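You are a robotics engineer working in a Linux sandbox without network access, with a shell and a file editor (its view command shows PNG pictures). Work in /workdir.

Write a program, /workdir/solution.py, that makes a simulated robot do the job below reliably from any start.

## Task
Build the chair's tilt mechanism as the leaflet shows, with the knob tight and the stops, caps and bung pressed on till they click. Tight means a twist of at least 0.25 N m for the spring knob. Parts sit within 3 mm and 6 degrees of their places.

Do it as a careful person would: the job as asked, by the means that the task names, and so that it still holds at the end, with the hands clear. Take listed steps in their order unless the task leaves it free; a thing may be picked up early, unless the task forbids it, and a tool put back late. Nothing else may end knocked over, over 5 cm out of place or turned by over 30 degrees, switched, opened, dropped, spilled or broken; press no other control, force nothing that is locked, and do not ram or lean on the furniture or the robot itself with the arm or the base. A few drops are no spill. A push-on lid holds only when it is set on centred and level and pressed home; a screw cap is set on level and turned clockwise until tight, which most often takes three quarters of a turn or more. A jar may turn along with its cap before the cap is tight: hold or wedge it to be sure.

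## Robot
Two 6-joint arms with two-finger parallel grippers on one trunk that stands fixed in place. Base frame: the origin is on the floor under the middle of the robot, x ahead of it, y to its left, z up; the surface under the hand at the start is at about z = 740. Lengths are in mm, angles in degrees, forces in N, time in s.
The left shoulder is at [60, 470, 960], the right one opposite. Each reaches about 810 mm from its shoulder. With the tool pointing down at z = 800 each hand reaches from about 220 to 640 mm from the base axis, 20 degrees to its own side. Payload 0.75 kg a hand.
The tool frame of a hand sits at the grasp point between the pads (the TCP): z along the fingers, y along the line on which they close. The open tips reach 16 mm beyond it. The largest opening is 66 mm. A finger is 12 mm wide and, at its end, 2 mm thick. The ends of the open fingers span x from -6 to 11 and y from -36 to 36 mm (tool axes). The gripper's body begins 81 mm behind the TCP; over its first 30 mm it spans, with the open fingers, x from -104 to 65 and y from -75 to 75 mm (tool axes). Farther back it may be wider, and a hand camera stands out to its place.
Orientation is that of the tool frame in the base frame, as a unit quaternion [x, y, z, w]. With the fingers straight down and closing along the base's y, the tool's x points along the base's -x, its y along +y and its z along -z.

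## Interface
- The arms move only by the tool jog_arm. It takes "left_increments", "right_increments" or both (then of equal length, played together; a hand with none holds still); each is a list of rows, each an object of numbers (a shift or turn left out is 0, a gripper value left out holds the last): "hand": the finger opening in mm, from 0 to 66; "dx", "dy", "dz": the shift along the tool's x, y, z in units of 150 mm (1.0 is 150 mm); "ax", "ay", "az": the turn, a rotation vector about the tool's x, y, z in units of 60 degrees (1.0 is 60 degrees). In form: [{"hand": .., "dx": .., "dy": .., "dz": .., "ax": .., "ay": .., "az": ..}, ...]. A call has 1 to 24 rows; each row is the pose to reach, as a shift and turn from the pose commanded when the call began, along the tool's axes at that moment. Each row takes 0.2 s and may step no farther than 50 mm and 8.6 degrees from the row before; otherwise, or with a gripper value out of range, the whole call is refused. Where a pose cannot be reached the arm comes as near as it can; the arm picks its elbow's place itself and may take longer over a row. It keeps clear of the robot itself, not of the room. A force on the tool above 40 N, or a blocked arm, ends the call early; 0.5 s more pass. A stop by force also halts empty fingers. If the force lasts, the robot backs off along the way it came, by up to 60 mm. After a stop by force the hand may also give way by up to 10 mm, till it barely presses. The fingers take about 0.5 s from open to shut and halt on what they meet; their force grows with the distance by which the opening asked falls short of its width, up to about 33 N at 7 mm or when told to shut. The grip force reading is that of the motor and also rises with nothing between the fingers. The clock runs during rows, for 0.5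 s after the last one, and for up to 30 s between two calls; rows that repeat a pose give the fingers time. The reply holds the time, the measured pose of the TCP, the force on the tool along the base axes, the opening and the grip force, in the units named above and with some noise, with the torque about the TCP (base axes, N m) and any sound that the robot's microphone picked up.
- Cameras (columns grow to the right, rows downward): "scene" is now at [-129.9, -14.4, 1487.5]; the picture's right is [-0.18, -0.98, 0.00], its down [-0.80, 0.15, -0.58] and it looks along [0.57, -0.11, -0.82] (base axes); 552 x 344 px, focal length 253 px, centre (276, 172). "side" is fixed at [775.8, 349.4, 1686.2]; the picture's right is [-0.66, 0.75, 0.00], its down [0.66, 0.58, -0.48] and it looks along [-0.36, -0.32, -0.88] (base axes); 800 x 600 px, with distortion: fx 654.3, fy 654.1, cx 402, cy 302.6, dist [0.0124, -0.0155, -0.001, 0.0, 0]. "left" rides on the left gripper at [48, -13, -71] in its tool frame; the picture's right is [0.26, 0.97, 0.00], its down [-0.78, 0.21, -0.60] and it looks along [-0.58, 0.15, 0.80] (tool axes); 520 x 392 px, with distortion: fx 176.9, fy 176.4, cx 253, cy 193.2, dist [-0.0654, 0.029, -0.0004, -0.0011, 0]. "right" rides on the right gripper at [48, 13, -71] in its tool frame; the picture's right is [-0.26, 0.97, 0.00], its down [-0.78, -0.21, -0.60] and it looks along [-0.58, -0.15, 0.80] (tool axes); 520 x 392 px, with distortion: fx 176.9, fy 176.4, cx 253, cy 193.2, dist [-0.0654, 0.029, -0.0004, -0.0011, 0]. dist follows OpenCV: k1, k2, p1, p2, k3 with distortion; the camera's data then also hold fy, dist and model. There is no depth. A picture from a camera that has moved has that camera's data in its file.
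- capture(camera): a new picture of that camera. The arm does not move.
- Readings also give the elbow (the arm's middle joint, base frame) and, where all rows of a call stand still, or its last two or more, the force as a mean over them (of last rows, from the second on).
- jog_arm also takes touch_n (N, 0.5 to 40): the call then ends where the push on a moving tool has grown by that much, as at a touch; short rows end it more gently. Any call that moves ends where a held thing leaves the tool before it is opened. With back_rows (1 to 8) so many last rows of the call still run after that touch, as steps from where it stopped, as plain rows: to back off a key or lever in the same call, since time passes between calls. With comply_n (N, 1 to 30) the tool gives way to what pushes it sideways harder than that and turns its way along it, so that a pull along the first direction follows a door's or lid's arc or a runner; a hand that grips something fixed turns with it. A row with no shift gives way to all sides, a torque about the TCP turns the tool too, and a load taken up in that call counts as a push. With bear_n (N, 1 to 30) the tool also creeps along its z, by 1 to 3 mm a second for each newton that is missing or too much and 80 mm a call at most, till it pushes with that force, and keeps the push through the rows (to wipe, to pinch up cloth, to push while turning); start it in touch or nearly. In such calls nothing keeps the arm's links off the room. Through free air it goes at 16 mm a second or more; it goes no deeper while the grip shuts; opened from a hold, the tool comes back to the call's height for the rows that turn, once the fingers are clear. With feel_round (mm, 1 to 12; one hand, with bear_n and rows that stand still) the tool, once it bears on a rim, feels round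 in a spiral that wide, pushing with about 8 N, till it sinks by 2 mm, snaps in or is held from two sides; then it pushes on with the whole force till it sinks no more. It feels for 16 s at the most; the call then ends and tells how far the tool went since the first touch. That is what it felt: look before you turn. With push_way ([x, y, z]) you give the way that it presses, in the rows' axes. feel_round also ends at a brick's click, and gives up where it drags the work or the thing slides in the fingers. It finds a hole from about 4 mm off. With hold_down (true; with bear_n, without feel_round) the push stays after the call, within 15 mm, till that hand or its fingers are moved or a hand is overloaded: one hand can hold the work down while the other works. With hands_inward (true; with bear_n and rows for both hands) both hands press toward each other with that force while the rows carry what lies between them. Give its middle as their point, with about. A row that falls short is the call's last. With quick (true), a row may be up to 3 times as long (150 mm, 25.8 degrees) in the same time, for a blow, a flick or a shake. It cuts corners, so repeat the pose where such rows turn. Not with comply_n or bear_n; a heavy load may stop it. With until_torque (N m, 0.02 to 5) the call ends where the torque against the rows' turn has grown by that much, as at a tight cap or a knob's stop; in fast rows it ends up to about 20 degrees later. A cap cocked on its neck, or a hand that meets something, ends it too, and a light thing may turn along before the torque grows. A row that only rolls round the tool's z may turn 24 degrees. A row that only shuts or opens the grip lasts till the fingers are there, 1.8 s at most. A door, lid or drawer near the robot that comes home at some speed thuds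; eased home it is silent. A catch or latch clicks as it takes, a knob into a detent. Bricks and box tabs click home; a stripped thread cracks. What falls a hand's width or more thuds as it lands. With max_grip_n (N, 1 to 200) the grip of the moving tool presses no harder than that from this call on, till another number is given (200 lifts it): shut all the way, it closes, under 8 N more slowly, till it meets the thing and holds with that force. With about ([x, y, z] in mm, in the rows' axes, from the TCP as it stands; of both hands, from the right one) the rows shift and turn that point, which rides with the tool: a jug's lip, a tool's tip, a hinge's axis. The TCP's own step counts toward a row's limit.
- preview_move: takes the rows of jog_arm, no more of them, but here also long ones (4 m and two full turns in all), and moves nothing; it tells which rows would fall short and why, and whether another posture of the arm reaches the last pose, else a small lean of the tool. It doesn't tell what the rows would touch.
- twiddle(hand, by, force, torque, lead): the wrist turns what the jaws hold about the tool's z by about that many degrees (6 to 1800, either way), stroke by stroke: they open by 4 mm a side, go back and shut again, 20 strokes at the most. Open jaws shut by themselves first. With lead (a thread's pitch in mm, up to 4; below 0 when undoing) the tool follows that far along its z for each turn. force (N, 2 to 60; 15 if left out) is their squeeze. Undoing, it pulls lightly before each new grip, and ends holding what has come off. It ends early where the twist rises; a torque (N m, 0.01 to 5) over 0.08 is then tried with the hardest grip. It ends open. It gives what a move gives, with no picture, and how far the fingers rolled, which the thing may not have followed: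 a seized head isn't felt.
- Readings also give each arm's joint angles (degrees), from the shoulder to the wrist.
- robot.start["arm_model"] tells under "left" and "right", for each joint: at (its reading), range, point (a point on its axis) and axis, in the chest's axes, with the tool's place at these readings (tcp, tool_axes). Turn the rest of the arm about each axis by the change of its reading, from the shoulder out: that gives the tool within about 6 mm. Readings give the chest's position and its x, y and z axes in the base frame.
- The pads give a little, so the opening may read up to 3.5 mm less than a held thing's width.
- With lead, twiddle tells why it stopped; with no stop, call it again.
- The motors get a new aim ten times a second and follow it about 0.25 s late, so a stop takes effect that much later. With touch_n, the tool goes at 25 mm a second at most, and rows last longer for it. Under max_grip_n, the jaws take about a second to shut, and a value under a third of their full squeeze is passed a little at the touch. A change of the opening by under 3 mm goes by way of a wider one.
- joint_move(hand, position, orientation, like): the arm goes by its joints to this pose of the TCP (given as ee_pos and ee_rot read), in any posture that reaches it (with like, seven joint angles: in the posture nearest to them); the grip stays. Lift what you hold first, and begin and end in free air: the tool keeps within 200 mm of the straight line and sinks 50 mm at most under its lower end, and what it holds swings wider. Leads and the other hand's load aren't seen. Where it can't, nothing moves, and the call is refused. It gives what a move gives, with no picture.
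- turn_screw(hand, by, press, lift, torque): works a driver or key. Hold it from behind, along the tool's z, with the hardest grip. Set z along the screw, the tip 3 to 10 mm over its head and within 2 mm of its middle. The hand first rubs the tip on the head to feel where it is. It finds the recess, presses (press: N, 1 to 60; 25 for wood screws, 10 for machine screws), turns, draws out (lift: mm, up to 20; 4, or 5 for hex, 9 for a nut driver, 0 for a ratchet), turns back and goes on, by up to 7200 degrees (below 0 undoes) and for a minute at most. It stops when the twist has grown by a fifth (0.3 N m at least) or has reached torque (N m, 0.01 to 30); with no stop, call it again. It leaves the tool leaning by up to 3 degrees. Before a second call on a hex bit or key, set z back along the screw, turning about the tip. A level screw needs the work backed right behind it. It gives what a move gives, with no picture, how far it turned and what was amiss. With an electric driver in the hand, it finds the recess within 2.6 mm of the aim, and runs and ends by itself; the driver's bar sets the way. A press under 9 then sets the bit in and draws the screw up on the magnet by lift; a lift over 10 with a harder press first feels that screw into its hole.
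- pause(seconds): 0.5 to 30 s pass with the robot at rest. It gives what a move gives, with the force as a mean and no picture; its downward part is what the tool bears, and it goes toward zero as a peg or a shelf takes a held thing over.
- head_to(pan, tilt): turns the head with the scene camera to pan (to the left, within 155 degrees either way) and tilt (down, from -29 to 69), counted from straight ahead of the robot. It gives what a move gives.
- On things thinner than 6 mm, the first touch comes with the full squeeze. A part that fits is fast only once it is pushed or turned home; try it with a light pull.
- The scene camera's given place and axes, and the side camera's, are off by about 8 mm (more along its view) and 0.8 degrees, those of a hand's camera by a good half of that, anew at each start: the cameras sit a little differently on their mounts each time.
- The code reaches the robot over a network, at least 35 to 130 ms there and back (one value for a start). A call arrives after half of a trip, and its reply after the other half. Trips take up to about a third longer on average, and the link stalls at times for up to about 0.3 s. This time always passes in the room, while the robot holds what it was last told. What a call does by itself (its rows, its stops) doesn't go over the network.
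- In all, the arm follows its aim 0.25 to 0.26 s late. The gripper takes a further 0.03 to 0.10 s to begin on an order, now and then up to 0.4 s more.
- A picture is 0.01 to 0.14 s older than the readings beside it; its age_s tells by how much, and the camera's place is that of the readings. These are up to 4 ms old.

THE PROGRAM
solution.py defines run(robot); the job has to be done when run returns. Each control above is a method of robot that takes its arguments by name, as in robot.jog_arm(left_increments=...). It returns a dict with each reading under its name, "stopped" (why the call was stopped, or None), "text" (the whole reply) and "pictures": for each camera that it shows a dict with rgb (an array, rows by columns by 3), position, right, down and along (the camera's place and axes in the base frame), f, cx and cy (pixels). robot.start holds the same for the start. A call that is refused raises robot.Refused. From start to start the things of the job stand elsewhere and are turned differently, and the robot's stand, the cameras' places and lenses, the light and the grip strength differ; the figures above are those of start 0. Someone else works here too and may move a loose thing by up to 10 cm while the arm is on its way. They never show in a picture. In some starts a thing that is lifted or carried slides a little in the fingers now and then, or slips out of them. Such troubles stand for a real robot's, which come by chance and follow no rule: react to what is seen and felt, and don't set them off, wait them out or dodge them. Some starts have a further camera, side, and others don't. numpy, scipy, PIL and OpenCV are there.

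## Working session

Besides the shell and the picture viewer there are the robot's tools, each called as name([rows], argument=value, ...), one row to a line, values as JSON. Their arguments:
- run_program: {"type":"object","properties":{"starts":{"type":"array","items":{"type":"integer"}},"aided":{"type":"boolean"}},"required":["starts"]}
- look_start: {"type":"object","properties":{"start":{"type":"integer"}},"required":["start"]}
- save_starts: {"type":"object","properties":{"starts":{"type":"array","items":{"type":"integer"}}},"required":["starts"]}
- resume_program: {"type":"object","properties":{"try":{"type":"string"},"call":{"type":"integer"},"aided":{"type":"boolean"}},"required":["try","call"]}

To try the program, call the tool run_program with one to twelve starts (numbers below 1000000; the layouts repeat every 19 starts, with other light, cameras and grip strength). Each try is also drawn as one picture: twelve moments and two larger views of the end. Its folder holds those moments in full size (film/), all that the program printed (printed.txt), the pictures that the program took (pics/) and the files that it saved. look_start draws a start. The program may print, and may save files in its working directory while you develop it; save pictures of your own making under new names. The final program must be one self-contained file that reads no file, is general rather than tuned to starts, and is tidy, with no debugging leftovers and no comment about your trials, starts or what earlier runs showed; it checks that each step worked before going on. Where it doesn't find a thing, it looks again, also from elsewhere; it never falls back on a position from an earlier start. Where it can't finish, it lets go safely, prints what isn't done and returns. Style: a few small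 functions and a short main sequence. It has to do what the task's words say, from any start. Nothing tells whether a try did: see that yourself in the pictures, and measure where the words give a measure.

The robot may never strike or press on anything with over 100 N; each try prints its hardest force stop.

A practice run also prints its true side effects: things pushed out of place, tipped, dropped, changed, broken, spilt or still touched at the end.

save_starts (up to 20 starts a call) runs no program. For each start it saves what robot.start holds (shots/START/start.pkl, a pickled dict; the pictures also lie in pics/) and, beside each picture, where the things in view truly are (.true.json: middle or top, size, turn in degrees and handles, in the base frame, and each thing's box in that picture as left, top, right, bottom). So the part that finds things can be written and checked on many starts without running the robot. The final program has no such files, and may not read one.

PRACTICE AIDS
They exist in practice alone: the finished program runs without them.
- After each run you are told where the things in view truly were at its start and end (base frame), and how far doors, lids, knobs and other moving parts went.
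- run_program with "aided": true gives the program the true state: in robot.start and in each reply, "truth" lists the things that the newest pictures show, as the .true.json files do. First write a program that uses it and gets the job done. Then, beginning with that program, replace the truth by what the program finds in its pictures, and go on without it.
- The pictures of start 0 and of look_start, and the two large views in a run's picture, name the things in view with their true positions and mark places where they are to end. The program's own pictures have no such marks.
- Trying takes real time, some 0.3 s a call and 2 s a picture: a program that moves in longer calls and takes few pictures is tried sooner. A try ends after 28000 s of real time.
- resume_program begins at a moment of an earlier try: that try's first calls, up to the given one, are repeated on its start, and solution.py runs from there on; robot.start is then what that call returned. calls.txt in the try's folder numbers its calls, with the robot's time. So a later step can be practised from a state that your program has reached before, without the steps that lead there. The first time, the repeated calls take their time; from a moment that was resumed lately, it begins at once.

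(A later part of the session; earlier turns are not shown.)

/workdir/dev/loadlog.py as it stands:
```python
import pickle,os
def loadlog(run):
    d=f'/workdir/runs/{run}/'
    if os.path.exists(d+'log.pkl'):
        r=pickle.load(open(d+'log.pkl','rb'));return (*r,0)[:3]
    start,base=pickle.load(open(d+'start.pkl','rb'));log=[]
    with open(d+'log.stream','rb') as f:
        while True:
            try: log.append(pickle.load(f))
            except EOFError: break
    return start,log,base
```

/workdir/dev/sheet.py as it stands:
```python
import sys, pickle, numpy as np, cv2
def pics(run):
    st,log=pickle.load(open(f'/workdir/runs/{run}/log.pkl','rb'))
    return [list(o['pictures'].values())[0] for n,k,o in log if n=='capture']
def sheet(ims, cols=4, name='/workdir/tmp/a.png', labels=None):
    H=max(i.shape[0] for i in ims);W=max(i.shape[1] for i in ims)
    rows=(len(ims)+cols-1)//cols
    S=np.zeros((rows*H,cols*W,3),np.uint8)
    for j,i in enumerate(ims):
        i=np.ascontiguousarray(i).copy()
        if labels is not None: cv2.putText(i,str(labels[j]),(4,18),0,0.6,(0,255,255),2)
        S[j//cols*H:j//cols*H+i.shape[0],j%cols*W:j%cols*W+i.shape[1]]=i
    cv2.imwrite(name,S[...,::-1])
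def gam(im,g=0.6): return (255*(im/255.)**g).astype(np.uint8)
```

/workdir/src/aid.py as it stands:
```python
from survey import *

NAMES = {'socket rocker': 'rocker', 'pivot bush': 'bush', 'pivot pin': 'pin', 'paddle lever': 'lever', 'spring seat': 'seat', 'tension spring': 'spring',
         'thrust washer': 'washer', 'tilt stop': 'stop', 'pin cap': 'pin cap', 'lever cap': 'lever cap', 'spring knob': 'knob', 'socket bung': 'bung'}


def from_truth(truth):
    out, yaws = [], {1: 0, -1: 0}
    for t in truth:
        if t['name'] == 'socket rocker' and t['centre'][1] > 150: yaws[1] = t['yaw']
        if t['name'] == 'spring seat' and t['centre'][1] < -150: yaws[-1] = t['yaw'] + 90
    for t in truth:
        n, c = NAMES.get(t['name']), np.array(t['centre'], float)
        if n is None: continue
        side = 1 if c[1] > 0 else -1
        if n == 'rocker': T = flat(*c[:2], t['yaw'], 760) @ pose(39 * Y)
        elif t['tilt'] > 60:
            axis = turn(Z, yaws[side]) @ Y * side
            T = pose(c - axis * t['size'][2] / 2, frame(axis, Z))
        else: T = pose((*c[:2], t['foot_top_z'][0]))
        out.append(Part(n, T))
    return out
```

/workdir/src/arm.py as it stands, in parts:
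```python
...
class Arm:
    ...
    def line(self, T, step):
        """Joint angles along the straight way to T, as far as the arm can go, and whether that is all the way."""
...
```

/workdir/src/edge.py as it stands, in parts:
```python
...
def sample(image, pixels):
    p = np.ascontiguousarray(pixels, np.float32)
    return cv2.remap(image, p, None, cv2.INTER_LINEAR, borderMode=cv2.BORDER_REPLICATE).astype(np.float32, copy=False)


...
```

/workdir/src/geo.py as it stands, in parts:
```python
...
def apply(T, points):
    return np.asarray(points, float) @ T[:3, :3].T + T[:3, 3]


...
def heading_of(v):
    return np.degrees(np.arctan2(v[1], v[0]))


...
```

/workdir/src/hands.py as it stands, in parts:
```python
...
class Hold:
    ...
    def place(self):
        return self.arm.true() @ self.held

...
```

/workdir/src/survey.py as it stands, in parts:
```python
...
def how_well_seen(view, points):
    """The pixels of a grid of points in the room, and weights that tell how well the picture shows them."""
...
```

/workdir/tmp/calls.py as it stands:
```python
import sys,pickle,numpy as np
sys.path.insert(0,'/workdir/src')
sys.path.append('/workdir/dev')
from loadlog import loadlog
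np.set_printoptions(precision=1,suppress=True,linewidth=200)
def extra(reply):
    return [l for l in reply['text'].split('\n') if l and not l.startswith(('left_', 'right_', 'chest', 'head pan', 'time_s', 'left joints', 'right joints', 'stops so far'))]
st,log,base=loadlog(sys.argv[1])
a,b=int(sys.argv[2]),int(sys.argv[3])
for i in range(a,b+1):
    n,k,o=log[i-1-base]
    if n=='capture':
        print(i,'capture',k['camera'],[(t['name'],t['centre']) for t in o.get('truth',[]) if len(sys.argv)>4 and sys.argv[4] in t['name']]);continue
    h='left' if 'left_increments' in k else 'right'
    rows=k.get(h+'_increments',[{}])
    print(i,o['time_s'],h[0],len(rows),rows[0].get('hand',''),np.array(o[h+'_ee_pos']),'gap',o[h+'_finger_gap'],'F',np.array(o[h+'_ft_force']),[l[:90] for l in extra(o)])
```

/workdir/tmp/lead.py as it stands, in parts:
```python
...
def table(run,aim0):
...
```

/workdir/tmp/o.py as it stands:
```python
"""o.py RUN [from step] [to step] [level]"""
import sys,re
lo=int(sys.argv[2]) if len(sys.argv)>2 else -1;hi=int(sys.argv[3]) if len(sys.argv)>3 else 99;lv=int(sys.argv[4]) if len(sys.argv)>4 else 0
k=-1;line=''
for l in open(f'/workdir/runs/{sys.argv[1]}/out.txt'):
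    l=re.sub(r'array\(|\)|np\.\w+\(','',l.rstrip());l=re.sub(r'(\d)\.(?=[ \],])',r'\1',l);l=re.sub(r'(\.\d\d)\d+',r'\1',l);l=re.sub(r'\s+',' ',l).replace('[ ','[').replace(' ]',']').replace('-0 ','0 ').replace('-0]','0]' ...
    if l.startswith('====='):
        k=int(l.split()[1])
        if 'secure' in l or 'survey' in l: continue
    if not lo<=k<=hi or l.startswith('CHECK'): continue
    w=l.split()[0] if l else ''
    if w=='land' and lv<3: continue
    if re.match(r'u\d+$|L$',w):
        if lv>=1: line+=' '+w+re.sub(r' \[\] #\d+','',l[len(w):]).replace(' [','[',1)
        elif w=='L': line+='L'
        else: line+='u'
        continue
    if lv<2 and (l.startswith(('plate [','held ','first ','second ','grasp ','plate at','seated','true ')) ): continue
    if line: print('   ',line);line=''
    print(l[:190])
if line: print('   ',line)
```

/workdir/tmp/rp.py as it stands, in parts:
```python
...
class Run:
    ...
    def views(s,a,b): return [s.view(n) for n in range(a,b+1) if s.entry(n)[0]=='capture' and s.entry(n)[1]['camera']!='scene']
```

```bash
cd /workdir; cat src/survey.py tmp/rp.py; ls runs/044_start62/; python show.py 044_start62 820-914
```

```text
from dbg import *

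CELL = 2.5
FLOOR = np.stack(np.meshgrid(np.arange(150, 820, CELL), np.arange(-720, 720, CELL), indexing="ij"), -1)


def paints_in(view, bodies):
    """The paint that every fourth pixel shows of these bodies."""
    h, w = view.rgb.shape[:2]
    pixels = grid(np.arange(1.5, h, 4), np.arange(1.5, w, 4))[:, ::-1]
    return cast(bodies, view.rays(pixels))[1].reshape(-1, (w + 2) // 4)


def enlarge(view, mask):
    """A coarse mask at the size of the picture, shrunk from its edges."""
    return cv2.resize(cv2.erode(mask.astype(np.float32), np.ones((3, 3))), view.rgb.shape[1::-1])


def how_well_seen(view, points):
    """The pixels of a grid of points in the room, and weights that tell how well the picture shows them."""
    if "clear" not in view.maps:
        view.maps["clear"] = enlarge(view, paints_in(view, view.veils) == "") > 0.5
    P = apply(inv(view.place), points).astype(np.float32)
    uv = view.pixels(P)
    weight = sample(view.maps["clear"].astype(np.float32), uv) * view.inside(uv, 8) * (P[..., 2] > 0)
    return uv, weight * (250 / np.linalg.norm(P, axis=2)) ** 3


def overhead(view, image, z):
    """The image as it lies on the level z, and how well each cell of that level is seen."""
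    coarse = FLOOR[::4, ::4] + 1.5 * CELL
    uv, weight = how_well_seen(view, np.dstack([coarse, np.full(coarse.shape[:2], z)]))
    uv, weight = (cv2.resize(a, FLOOR.shape[1::-1]) for a in (uv, cv2.erode(weight, np.ones((2, 2)))))
    return sample(image, uv), weight


def find_plate(view):
    """The plate's pose as the head sees it, but for half a turn."""
    dark, seen = overhead(view, look_of(view, "dark"), TABLE)
    dark = np.where(seen > 0, np.tanh(2 * (dark - np.percentile(dark[seen > 0], 40)) - 1), 0).astype(np.float32)
    cells, best = grid(*[np.arange(-64, 65) * CELL] * 2), (-np.inf,)
    for yaw in range(0, 180, 4):
        out = (np.abs(cells @ turn(Z, yaw)[:2, :2]) - (75, 110)).max(1).reshape(129, 129)
        inner, rim = (out < -2), (out > 2) & (out < 16)
        score = cv2.filter2D(dark, -1, (inner / inner.sum() - rim / rim.sum()).astype(np.float32))
        best = max(best, (score.max(), *FLOOR.reshape(-1, 2)[score.argmax()], yaw))
    return flat(*best[1:], TABLE)


def plate_in(view, guess, doubt):
    """The plate's pose in the camera from a guess in the room that may be so many mm off, and the share that fits."""
    T, plate = inv(view.place) @ guess, MODELS["plate"]
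    if doubt:
        steps = np.arange(-doubt, doubt + 0.1, 4.0)
        moves = T @ np.array([flat(*g) for g in grid(steps, steps, np.arange(-12, 13, 3))])
        T = moves[np.argmax(scan(view, (plate, T), view.veils, moves, 5, 9))]
    spread, reaches = ((10, 10, 10, 3, 3, 3), (16, 10, 6, 4, 3, 2)) if doubt else ((4, 4, 4, 1.5, 1.5, 1.5), (10, 6, 4, 3, 2))
    x, _, ((good, count),) = fit([(view, plate, lambda x: T @ to_pose(x), lambda x: view.veils)], spread, reaches)
    return T @ to_pose(x), good / max(count, 60)


def stud_score(view, T):
    steel, rest = ([s for s in MODELS["plate"] if (s.paint == "steel") == want] for want in (True, False))
    return scan(view, (steel, T), view.veils + [(rest, T)], T[None], 1.5, 2)[0]


def fit_errors(arms, sights, plate):
    """Finds the errors of both arms' readings from their sights of the plate; returns its pose."""
    def misses(x):
        at = flat(*x[18:], TABLE)
        out = [to_vector(inv(seen) @ inv(arm.true(q, x[9 * arms.index(arm):][:9]) @ arm.mount) @ at) * (1, 1, 1, 3, 3, 3)
               for arm, q, seen in sights]
        return np.r_[np.ravel(out), x[:18] / np.tile((1, 1, 1, 4, 4, 4, 8, 8, 8), 2)]

    found = least_squares(misses, np.r_[arms[0].error, arms[1].error, plate[:2, 3], heading_of(plate[:, 0])], loss="soft_l1")
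    for k, arm in enumerate(arms):
        arm.error = found.x[9 * k:][:9]
    say('   errors', np.abs(found.fun[:-18].reshape(-1, 6)).mean(0), np.abs(found.fun[:-18].reshape(-1, 6)).max(0))
    return flat(*found.x[18:], TABLE)


def tour(arm, spot):
    """Pictures of the spot from all round."""
    views, back = [], arm.outward(spot) + 180
    for turned, pitch, distance in ((50, -25, 230), (0, -40, 220), (-40, -25, 230), (-70, 0, 230),
                                    (-110, 35, 210), (-130, 20, 210), (-130, 45, 220)):
        for more, nearer in ((0, 0), (10, 0), (20, 0), (20, 40), (20, 80), (20, 120)):
            at = spot + nearer * turn(Z, back) @ X
            T = arm.viewpoint(at, back - turned * arm.side, pitch + (more if abs(turned) > 90 else -more), distance)
            T[2, 3] = max(T[2, 3], 875)
            if arm.posture(T) is not None:
                arm.travel(T, 10 if len(views) == 2 else 66, 875)
                views.append(arm.look())
                break
    return views


def sweep(arm):
    """Pictures of the table on the arm's side."""
    views = []
    for x, y, heading, pitch in ((500, 240, -120, 30), (550, 260, -90, 10), (540, 340, -30, 30), (460, 390, -30, 30),
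                                 (420, 340, -90, 30), (370, 390, -90, -5)):
        arm.travel(pose((x, y * arm.side, 940), tool_axes(heading * arm.side, pitch)), 66)
        views.append(arm.look())
    arm.park()
    return views


def calibrate(robot, arms):
    """Looks round, and finds the plate and the errors of the arms. Returns the plate's pose and the pictures."""
    for arm in arms:
        arm.park(66)
    robot.head_to(pan=0, tilt=52)
    plate = find_plate(View(robot.capture(camera="scene")["pictures"]["scene"]))
    tours, found = [(tour(arm, plate[:3, 3] + 20 * Z), sweep(arm)) for arm in arms], []
    for arm, (near, far) in zip(arms, tours):
        arm.white = colour_cast(near + far)
        arm.fit_mount([arm.situate(view) for view in near + far[:2]])
        found += [(arm, view, plate_in(arm.situate(view), plate, 56)[0]) for view in near]
    half = max((flat(0, 0, 0), flat(0, 0, 180)), key=lambda H: sum(stud_score(view, T @ H) for _, view, T in found))
    fits, plate = [(arm, view, *plate_in(view, view.place @ T @ half, 0)) for arm, view, T in found], plate @ half
    for least in (0.75, 0.7):
        sights = [(arm, view.q, T) for arm, view, T, share in fits if share > least]
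        say(' '.join('%d' % (100 * f[-1]) for f in fits))
        if min(sum(sight[0] is arm for sight in sights) for arm in arms) < 3:
            raise Trouble("the plate was not found")
        plate = fit_errors(arms, sights, plate)
        fits = [(arm, view, *plate_in(arm.situate(view), plate, 0)) for arm, view, _ in found]
    if np.median([f[-1] for f in fits]) < 0.6:
        raise Trouble("the plate did not lie still")
    return plate, [arm.situate(view) for arm, (near, far) in zip(arms, tours) for view in near + far]
import sys,pickle,io;sys.path.insert(0,'/workdir/src');sys.path.append('/workdir/dev')
import job,arm as A,dbg,find,hands,survey,plan,aid
from job import *
from aid import NAMES
from loadlog import loadlog
def _say(*a): print(*a)
for m in (job,A,dbg,find,hands,survey,plan): m.say=_say
class Run:
    def __init__(s,run,state=None):
        import glob
        d=f'/workdir/runs/{run}/';s.start,s.log,s.base=loadlog(run);s.notes=pickle.load(open(d+'notes.pkl','rb'))
        L=sorted(int(f.split('_')[-1][:-4]) for f in glob.glob(d+'state_*.pkl'));state=max([L[0]]+[k for k in L if k<=(state or 0)])
        class U(pickle.Unpickler):
            def persistent_load(_,k): return None if k=='robot' else s.start if k=='reply' else getattr(job,k)
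        s.b=U(open(d+f'state_{state}.pkl','rb')).load()[1]['bench']
        t=s.b.table
        if len(t.bodies)<3:
            t.bodies.append((LEAFLET,flat(max(tray.place[0,3]+tray.half[0] for tray in t.trays),np.mean([tray.place[1,3] for tray in t.trays]),0,TABLE)))
    def entry(s,n): return s.log[n-1-s.base]
    def view(s,n):
        name,k,o=s.entry(n);a=s.b.arms[k['camera']=='right'];m=n
        while s.entry(m)[0]!='jog_arm': m-=1
        a.read(s.entry(m)[2]);v=View(o['pictures'][a.hand]);v.q,v.gap,v.arm,v.truth,v.n=a.q,a.gap,a,o.get('truth'),n
        return a.situate(v)
    def views(s,a,b): return [s.view(n) for n in range(a,b+1) if s.entry(n)[0]=='capture' and s.entry(n)[1]['camera']!='scene']
calls.txt
film
film.png
log.stream
notes.pkl
out.txt
pics
printed.txt
solution.py
start.pkl
state_104.pkl
state_118.pkl
state_150.pkl
state_164.pkl
state_196.pkl
state_212.pkl
state_251.pkl
state_255.pkl
state_292.pkl
state_296.pkl
state_336.pkl
state_397.pkl
state_429.pkl
state_445.pkl
state_502.pkl
state_539.pkl
state_554.pkl
state_59.pkl
state_590.pkl
state_594.pkl
state_631.pkl
state_635.pkl
state_667.pkl
state_671.pkl
state_713.pkl
state_867.pkl
state_899.pkl
state_912.pkl
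821l 823l 827l 829l 831l 833l 835l 837l 839l 842r 844r 846r 848r 850r 852r 856r 859r 861r 863r 865r 867r 869r 871r* 873r* 875r* 885r* 891r* 899r* 903r* 912r*
```

```bash
cd /workdir; cat > tmp/traymap.py <<'E'
import sys;sys.path.insert(0,'/workdir/tmp')
from rp import *
from sheet import sheet
R=Run('044_start62',713);V=R.views(790,867);b=R.b
ims=[]
for tray in b.table.trays:
    S=0.5
    xs,ys=np.arange(180,-180,-S),np.arange(130,-130,-S)
    G=np.stack(np.meshgrid(xs,ys,indexing='ij'),-1)
    tot=0;W=1e-9
    for v in V:
        P=apply(tray.place,np.dstack([G,np.full(G.shape[:2],12.)]))
        uv,w=how_well_seen(v,P);w=w**2
        tot=tot+sample(v.rgb,uv)*w[...,None];W=W+w
    im=(tot/W[...,None]).astype(np.uint8).copy()
    for x in range(-150,151,50):
        cv2.line(im,(0,int((180-x)/S)),(12,int((180-x)/S)),(255,0,0));cv2.putText(im,str(x),(14,int((180-x)/S)+4),0,.4,(255,0,0))
        for y in range(-100,101,50): cv2.circle(im,(int((130-y)/S),int((180-x)/S)),1,(0,0,255),-1)
    for y in range(-100,101,50): cv2.putText(im,str(y),(int((130-y)/S)-10,12),0,.4,(255,0,0))
    ims.append(im);print(tray.place[:2,3],heading_of(tray.place[:,0]))
sheet(ims,2)
E
python tmp/traymap.py
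```

```text
[422.5 310. ] 3.0000000000000004
[ 440.  -332.5] -1.0
```

View /workdir/tmp/a.png

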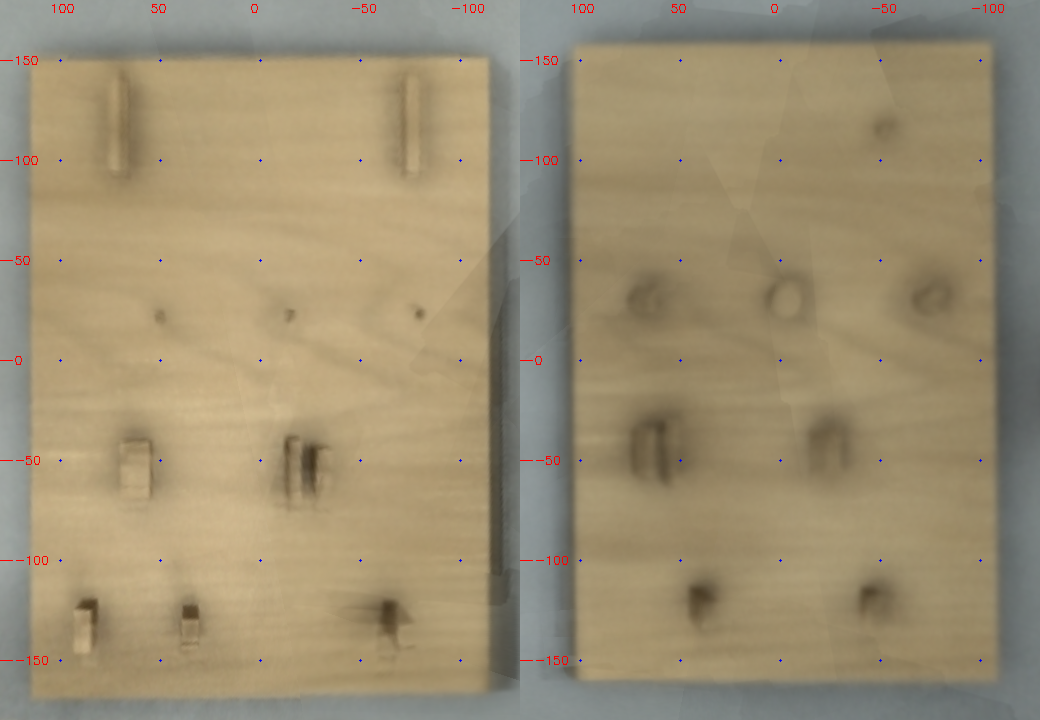

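```bash
cd /workdir; python show.py 044_start65 836-1069; python show.py 044_start73 773-874;python show.py 044_start66 297-400
```

```text
837r* 840r 842r* 844r* 846r* 865r 867r* 869r 871r* 873r 875r 877r 879r 881r 883r 885r 888r 890r* 893r* 897r* 916r 918r* 920r* 922r 924r* 926r* 928r* 947r 949r* 951r* 957r* 978r 980r* 983r* 986r* 1005r 1007r* 1009r* 1011r* 1031r 1033r* 1036r* 1039r* 1058r 1060r* 1062r* 1064r 1066r* 1068r*
773r* 776r 778r* 781r* 784r 786r* 789r* 791r* 815r 817r* 819r* 822r* 841r 843r* 846r* 849r* 869r 871r* 873r*
297l* 302r 304r* 306r* 309r* 328r 330r* 333r* 337r* 353r 355r* 357r* 360r* 376r 378r* 381r* 384r*
```

```bash
cd /workdir; python show.py 044_start65 842,846,871,893,897,920 2.5 20,240,110,410; cp tmp/a.png tmp/b.png; python show.py 044_start73 778,786,789,817,822,843 2.5 20,240,110,410
```

```text
(no output)
```

View /workdir/tmp/b.png

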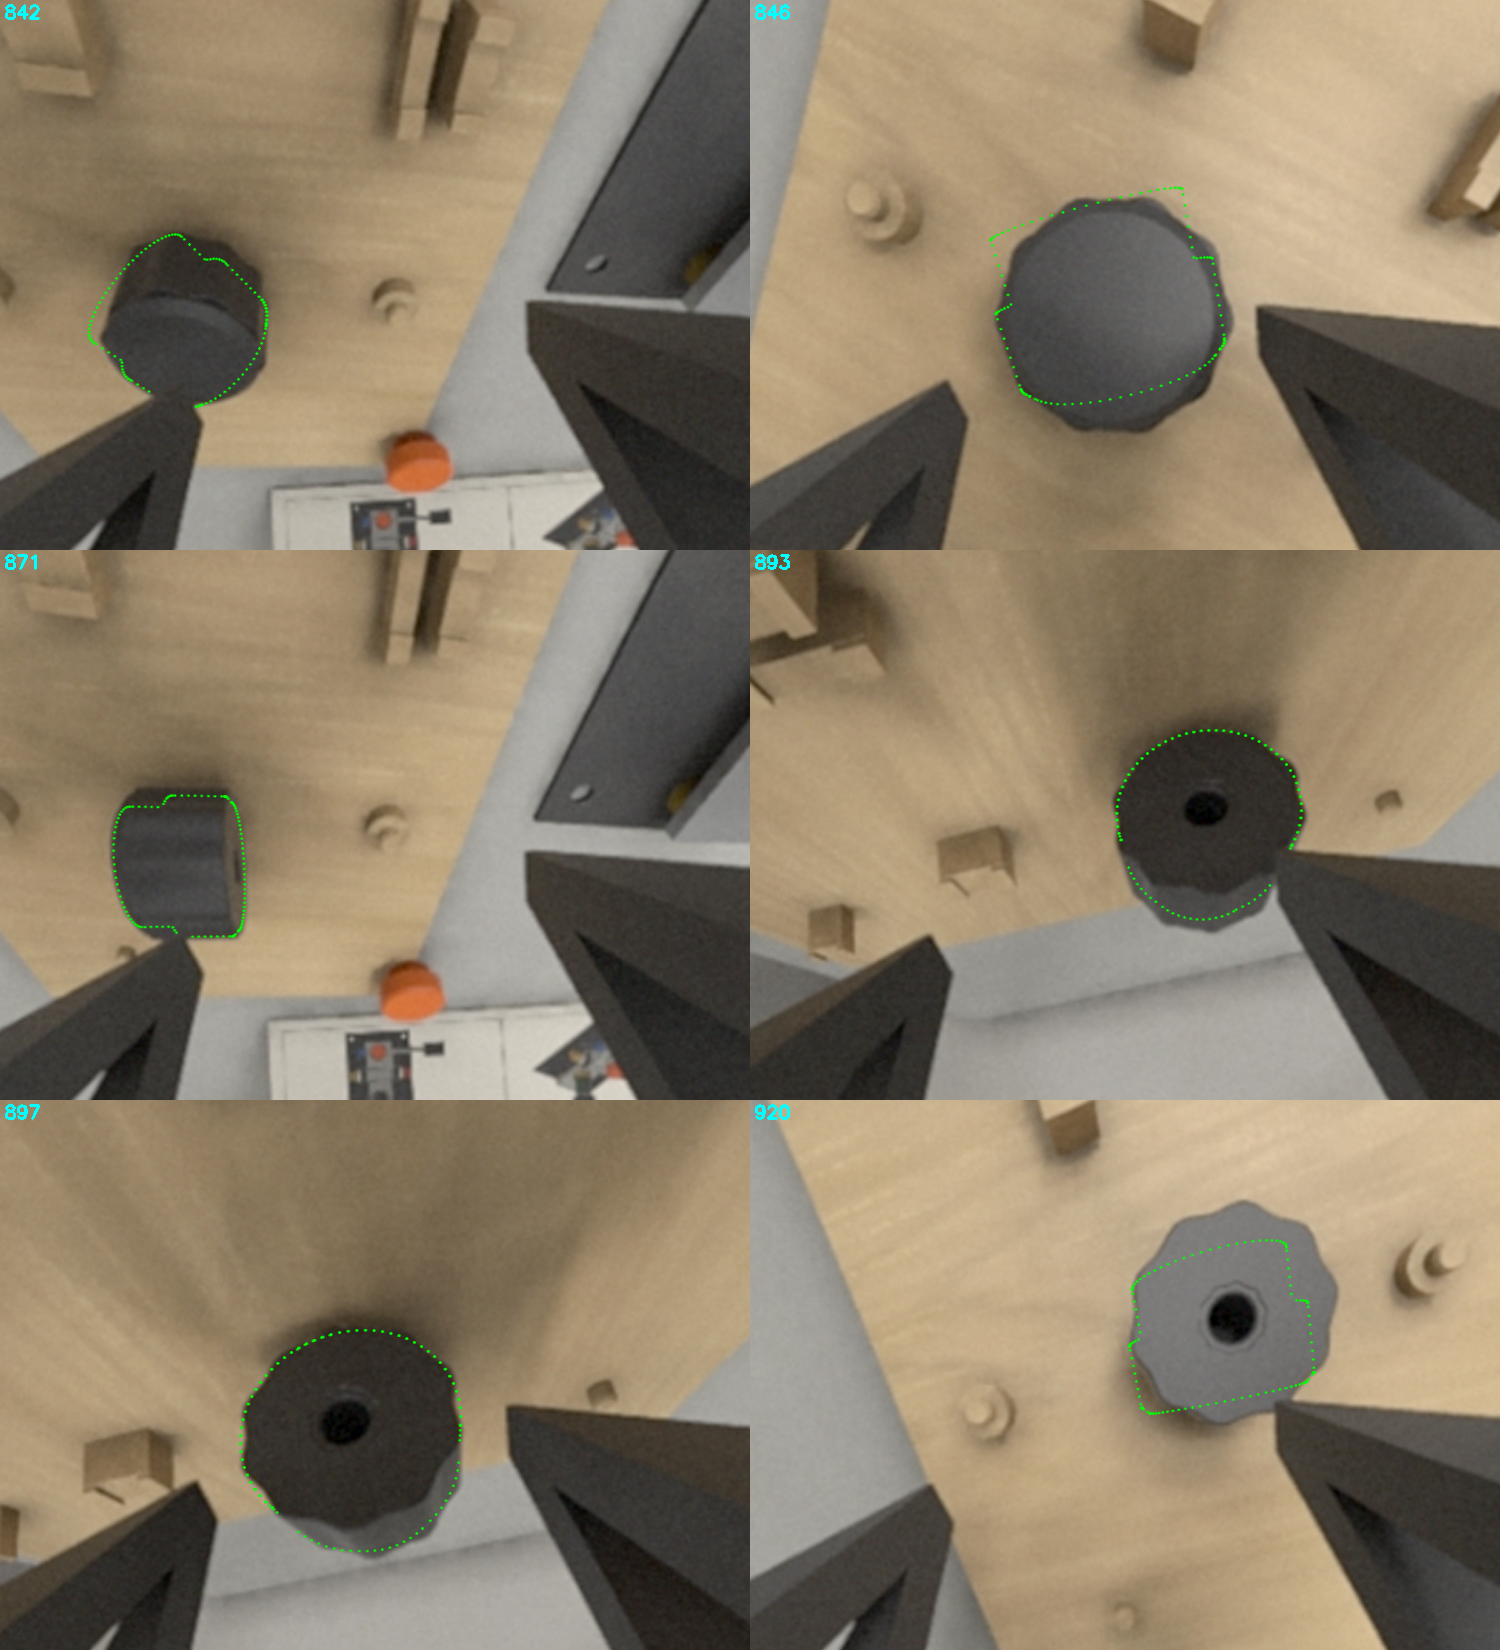

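View /workdir/tmp/a.png

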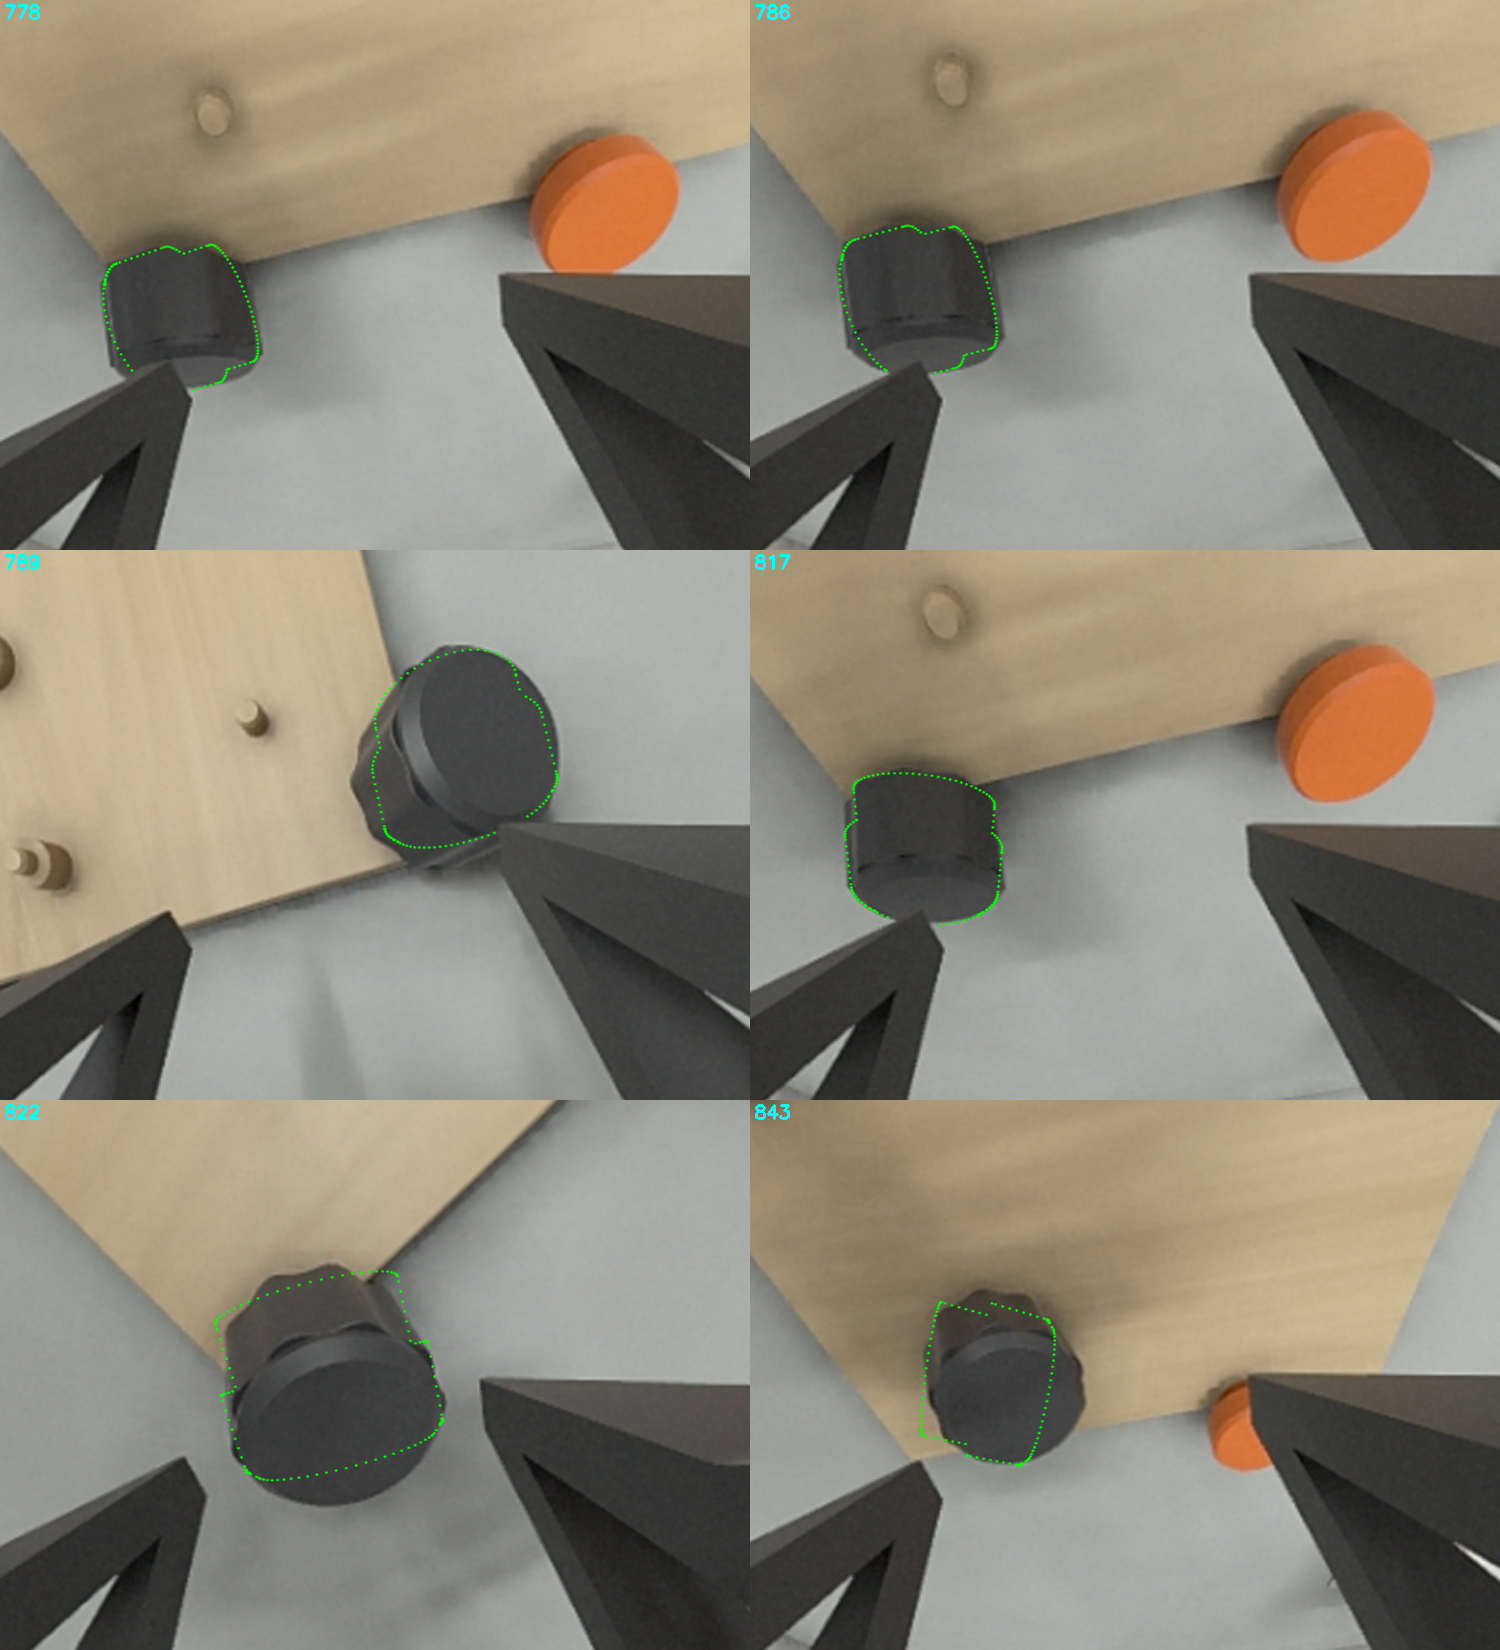

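```bash
cd /workdir; python tmp/o.py 044_start66 1 1 2 | cut -c1-150 | head -36; python tmp/calls.py 044_start66 304 355 "tilt stop" | cut -c1-170; python show.py 044_start66 304,306,309,330,333,337,355,357 3 60,230,150,380
```

```text
===== 1 fit_part #297
plate at [417.3 -97.2] 3
inspect stop right (0, -20, 75 [503 -369.1 760.3] 0.85 ([509.5, -364.3, 760.8, 27.8, -86.4, 28], -0.11
true [9.7 5.2 2.9] tilt 0 90
laying 0 right [502.5 -370 752] 15.3
plans stop [('right', 7.0, None]
laying 0 right [472.5 -445 752] 11.1
plans stop [('right', 7.3, None]
take stop right 18.5 [504.7 -367.8 760.9] [9.7 0 15 -147.4 0 103.2]
first [-1.9 0.3 -0.2] [-0.4 0.3 -0.2 0.7 -1 1.6] [52 70] [0.7]
second [0.3 -0.4 -1.1 0.7 -1 2] [92 144] [0.6]
true [8 5.1 1.6] tilt 0 88
grasp [0.1 -6.6 -5.8 0.6 -0.8 0.5] 16.7
inspect stop right (0, -20, 75 [474 -445 761.8] 0.87 ([475.2, -446.2, 763.8, 58.3, -75.9, 58], 0.02
true [10.7 4 2.8] tilt 90 90
laying 0 right [472.5 -445 752] 5.9
plans stop [('right', 7.3, None]
take stop right 13.2 [473.7 -452 763.8] [9.9 0 14.7 0 -140 0]
first [-0.6 -0.1 0.4] [-0.6 -1.6 0.4 1.3 -0.4 -0.6] [90 90] [0.9]
second [-0.6 -1 0.3 0.9 -0.3 0.3] [166 172] [0.9]
true [9.4 2.9 3.5] tilt 90 92
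grasp [-0.5 -1.2 -0.4 0.2 0 0.2] 16.8
inspect stop right (0, -20, 75 [472.7 -446.6 760.6] 0.87 ([478.1, -442.1, 761.3, 23 , -87 , 23.3], -0.08
true [10.9 5 3.4] tilt 0 91
laying 0 right [472.5 -445 752] 11.5
plans stop [('right', 7.3, None]
take stop right 18.9 [472.9 -445 761.4] [9.7 0 15 -147.4 0 103.2]
first [-1.5 0.6 -0.1] [0 0.6 -0.1 -0.4 0.6 -2] [48 70] [0.7]
second [0 -0.5 -1.8 0.5 -1.1 -3.5] [78 138] [0.6]
true [9.3 5.1 1.5] tilt 0 90
grasp [0.9 -0.4 -0.4 0 -0.1 0.2] 17.0
inspect stop right (0, -20, 75 [474.6 -445.4 764.6] 0.89 ([479.6, -443.4, 764.2, 60 , -75.2, 59.6], 0.03
true [11.2 4.8 3.2] tilt 90 90
laying 0 right [472.5 -445 752] 6.0
plans stop [('right', 7.3, None]
take stop right 13.3 [478.2 -449.2 764.2] [9.9 0 14.7 0 -140 0]
304 capture right [('tilt stop', [711.0, 256.0, 746.0]), ('tilt stop', [344.0, -80.0, 750.0]), ('tilt stop', [495.0, -373.0, 758.0])]
305 553.5 r 18 66.0 [ 507.9 -330.7  828.3] gap 66.0 F [0.8 1.1 3.2] []
306 capture right [('tilt stop', [711.0, 256.0, 746.0]), ('tilt stop', [344.0, -80.0, 750.0]), ('tilt stop', [495.0, -373.0, 758.0])]
307 554.8 r 3 29.0 [ 514.6 -364.4  804.4] gap 29.0 F [1.4 1.4 2.6] []
308 555.9 r 2 29.0 [ 513.8 -366.1  801.3] gap 29.0 F [ 8.8  2.3 -2.3] []
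309 capture right [('tilt stop', [711.0, 256.0, 746.0]), ('tilt stop', [344.0, -80.0, 750.0]), ('tilt stop', [495.0, -373.0, 758.0])]
310 557.0 r 2  [ 506.8 -368.8  782.4] gap 29.0 F [10.6  3.3 -3.6] []
311 558.5 r 4  [ 506.8 -370.3  778.3] gap 28.6 F [ 0.8  1.9 10. ] []
312 559.7 r 3  [ 506.7 -370.5  778.1] gap 28.6 F [ 3.1  3.3 13.8] []
313 560.9 r 3  [ 506.7 -370.3  778.2] gap 28.8 F [ 0.9  2.1 18.9] []
314 562.1 r 3  [ 507.1 -370.4  778.2] gap 28.6 F [-11.8  -1.9  22.6] []
315 563.4 r 3  [ 507.  -370.5  778.2] gap 28.6 F [-2.2  1.  24.8] []
316 564.4 r 1 0.0 [ 510.4 -375.   778.1] gap 16.7 F [-0.6  0.2 23.3] []
317 565.4 r 2  [ 510.5 -375.   778.1] gap 16.7 F [-1.5 -0.4 24.3] []
318 567.2 r 6  [ 505.8 -374.3  792.8] gap 16.7 F [-0.2  0.2 -3.7] []
319 571.9 r 20  [ 455.3 -443.3  901. ] gap 16.7 F [ 8.  -2.5 -1.6] []
320 573.7 r 6  [ 454.8 -448.   810.7] gap 16.7 F [-5.3  2.1  2.5] []
321 575.1 r 4  [ 461.4 -446.9  784.6] gap 16.7 F [-5.4  1.5  2.8] []
322 576.8 r 5  [ 461.1 -446.3  779. ] gap 16.7 F [-2.5  0.3  7.5] []
323 578.0 r 3  [ 461.2 -446.3  778.8] gap 16.7 F [ 3.7 -2.2 -1.5] []
324 579.0 r 1 29.0 [ 461.6 -446.5  778.4] gap 28.7 F [ 4.2 -1.9 -2.2] []
325 581.1 r 7  [ 452.4 -477.9  808.6] gap 28.7 F [-1.   1.2 -3.5] []
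326 586.0 r 20 66.0 [ 429.5 -499.4  891.6] gap 65.7 F [ 5.7 -2.  -1.1] []
327 588.0 r 7 66.0 [ 436.4 -501.3  831.7] gap 65.7 F [1.1 0.1 3.3] []
328 capture right [('tilt stop', [711.0, 256.0, 746.0]), ('tilt stop', [344.0, -80.0, 750.0]), ('tilt stop', [463.0, -456.0, 761.0])]
329 589.8 r 5  [ 435.5 -399.   828.3] gap 65.7 F [-5.7 -2.5  1.5] []
330 capture right [('tilt stop', [711.0, 256.0, 746.0]), ('tilt stop', [344.0, -80.0, 750.0]), ('tilt stop', [463.0, -456.0, 761.0])]
331 597.0 r 20 66.0 [ 400.3 -460.8  892.2] gap 65.7 F [-6.8  3.2  0. ] []
332 600.1 r 12 66.0 [ 415.4 -482.3  813.2] gap 65.7 F [-5.2  2.7  3.7] []
333 capture right [('tilt stop', [711.0, 256.0, 746.0]), ('tilt stop', [344.0, -80.0, 750.0]), ('tilt stop', [463.0, -456.0, 761.0])]
334 601.5 r 3 29.0 [ 452.8 -473.4  791.6] gap 28.7 F [-5.1  1.6  2.5] []
335 602.5 r 2 29.0 [ 454.8 -473.8  796.1] gap 28.7 F [ 1.5  0.2 -4.5] []
336 603.5 r 2 29.0 [ 453.4 -474.7  793.4] gap 28.7 F [-5.5  3.5  3. ] []
337 capture right [('tilt stop', [711.0, 256.0, 746.0]), ('tilt stop', [344.0, -80.0, 750.0]), ('tilt stop', [463.0, -456.0, 761.0])]
338 604.7 r 2  [ 458.  -460.2  782. ] gap 28.7 F [-3.6  0.3  3.5] []
339 605.9 r 3  [ 460.6 -453.5  776.7] gap 28.7 F [-5.5  1.4  3.2] []
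340 606.9 r 1 0.0 [ 461.2 -453.3  776.8] gap 16.8 F [-4.8  0.7  4. ] []
341 608.1 r 2  [ 461.3 -453.3  776.8] gap 16.8 F [-3.7  1.1  3.2] []
342 609.9 r 6  [ 461.  -453.   809.1] gap 16.8 F [ 5.2 -2.3 -5.3] []
343 614.6 r 20  [ 458.1 -451.1  906.2] gap 16.8 F [ 6.5 -3.6 -1.9] []
344 619.2 r 20  [ 456.4 -446.1  865. ] gap 16.7 F [ 1.2 -1.4  2.6] []
345 620.4 r 3  [ 457.9 -441.5  807.8] gap 16.7 F [ 1.2 -0.9  2.4] []
346 621.8 r 4  [ 458.8 -443.8  776.3] gap 16.7 F [-3.8  2.   2.7] []
347 623.4 r 5  [ 458.9 -445.   770.1] gap 16.7 F [-11.    0.5  13.1] []
348 624.7 r 3  [ 458.7 -444.7  770.5] gap 16.7 F [-0.8  0.7  0. ] []
349 626.0 r 1 29.0 [ 458.1 -445.6  769.7] gap 28.7 F [-0.5  0.5 -2.2] []
350 628.1 r 7  [ 444.2 -472.4  804.3] gap 28.7 F [ 5.3 -1.8 -5.6] []
351 633.0 r 20 66.0 [ 426.3 -492.8  889.3] gap 65.7 F [ 8.1 -1.4 -0.7] []
352 636.9 r 16 66.0 [ 434.7 -502.3  830.5] gap 65.7 F [1.7 0.6 3.7] []
353 capture right [('tilt stop', [711.0, 256.0, 746.0]), ('tilt stop', [344.0, -80.0, 750.0]), ('tilt stop', [462.0, -450.0, 758.0])]
354 638.6 r 5  [ 433.  -401.   826.1] gap 65.7 F [-5.1 -2.2  0.4] []
355 capture right [('tilt stop', [711.0, 256.0, 746.0]), ('tilt stop', [344.0, -80.0, 750.0]), ('tilt stop', [462.0, -450.0, 758.0])]
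```

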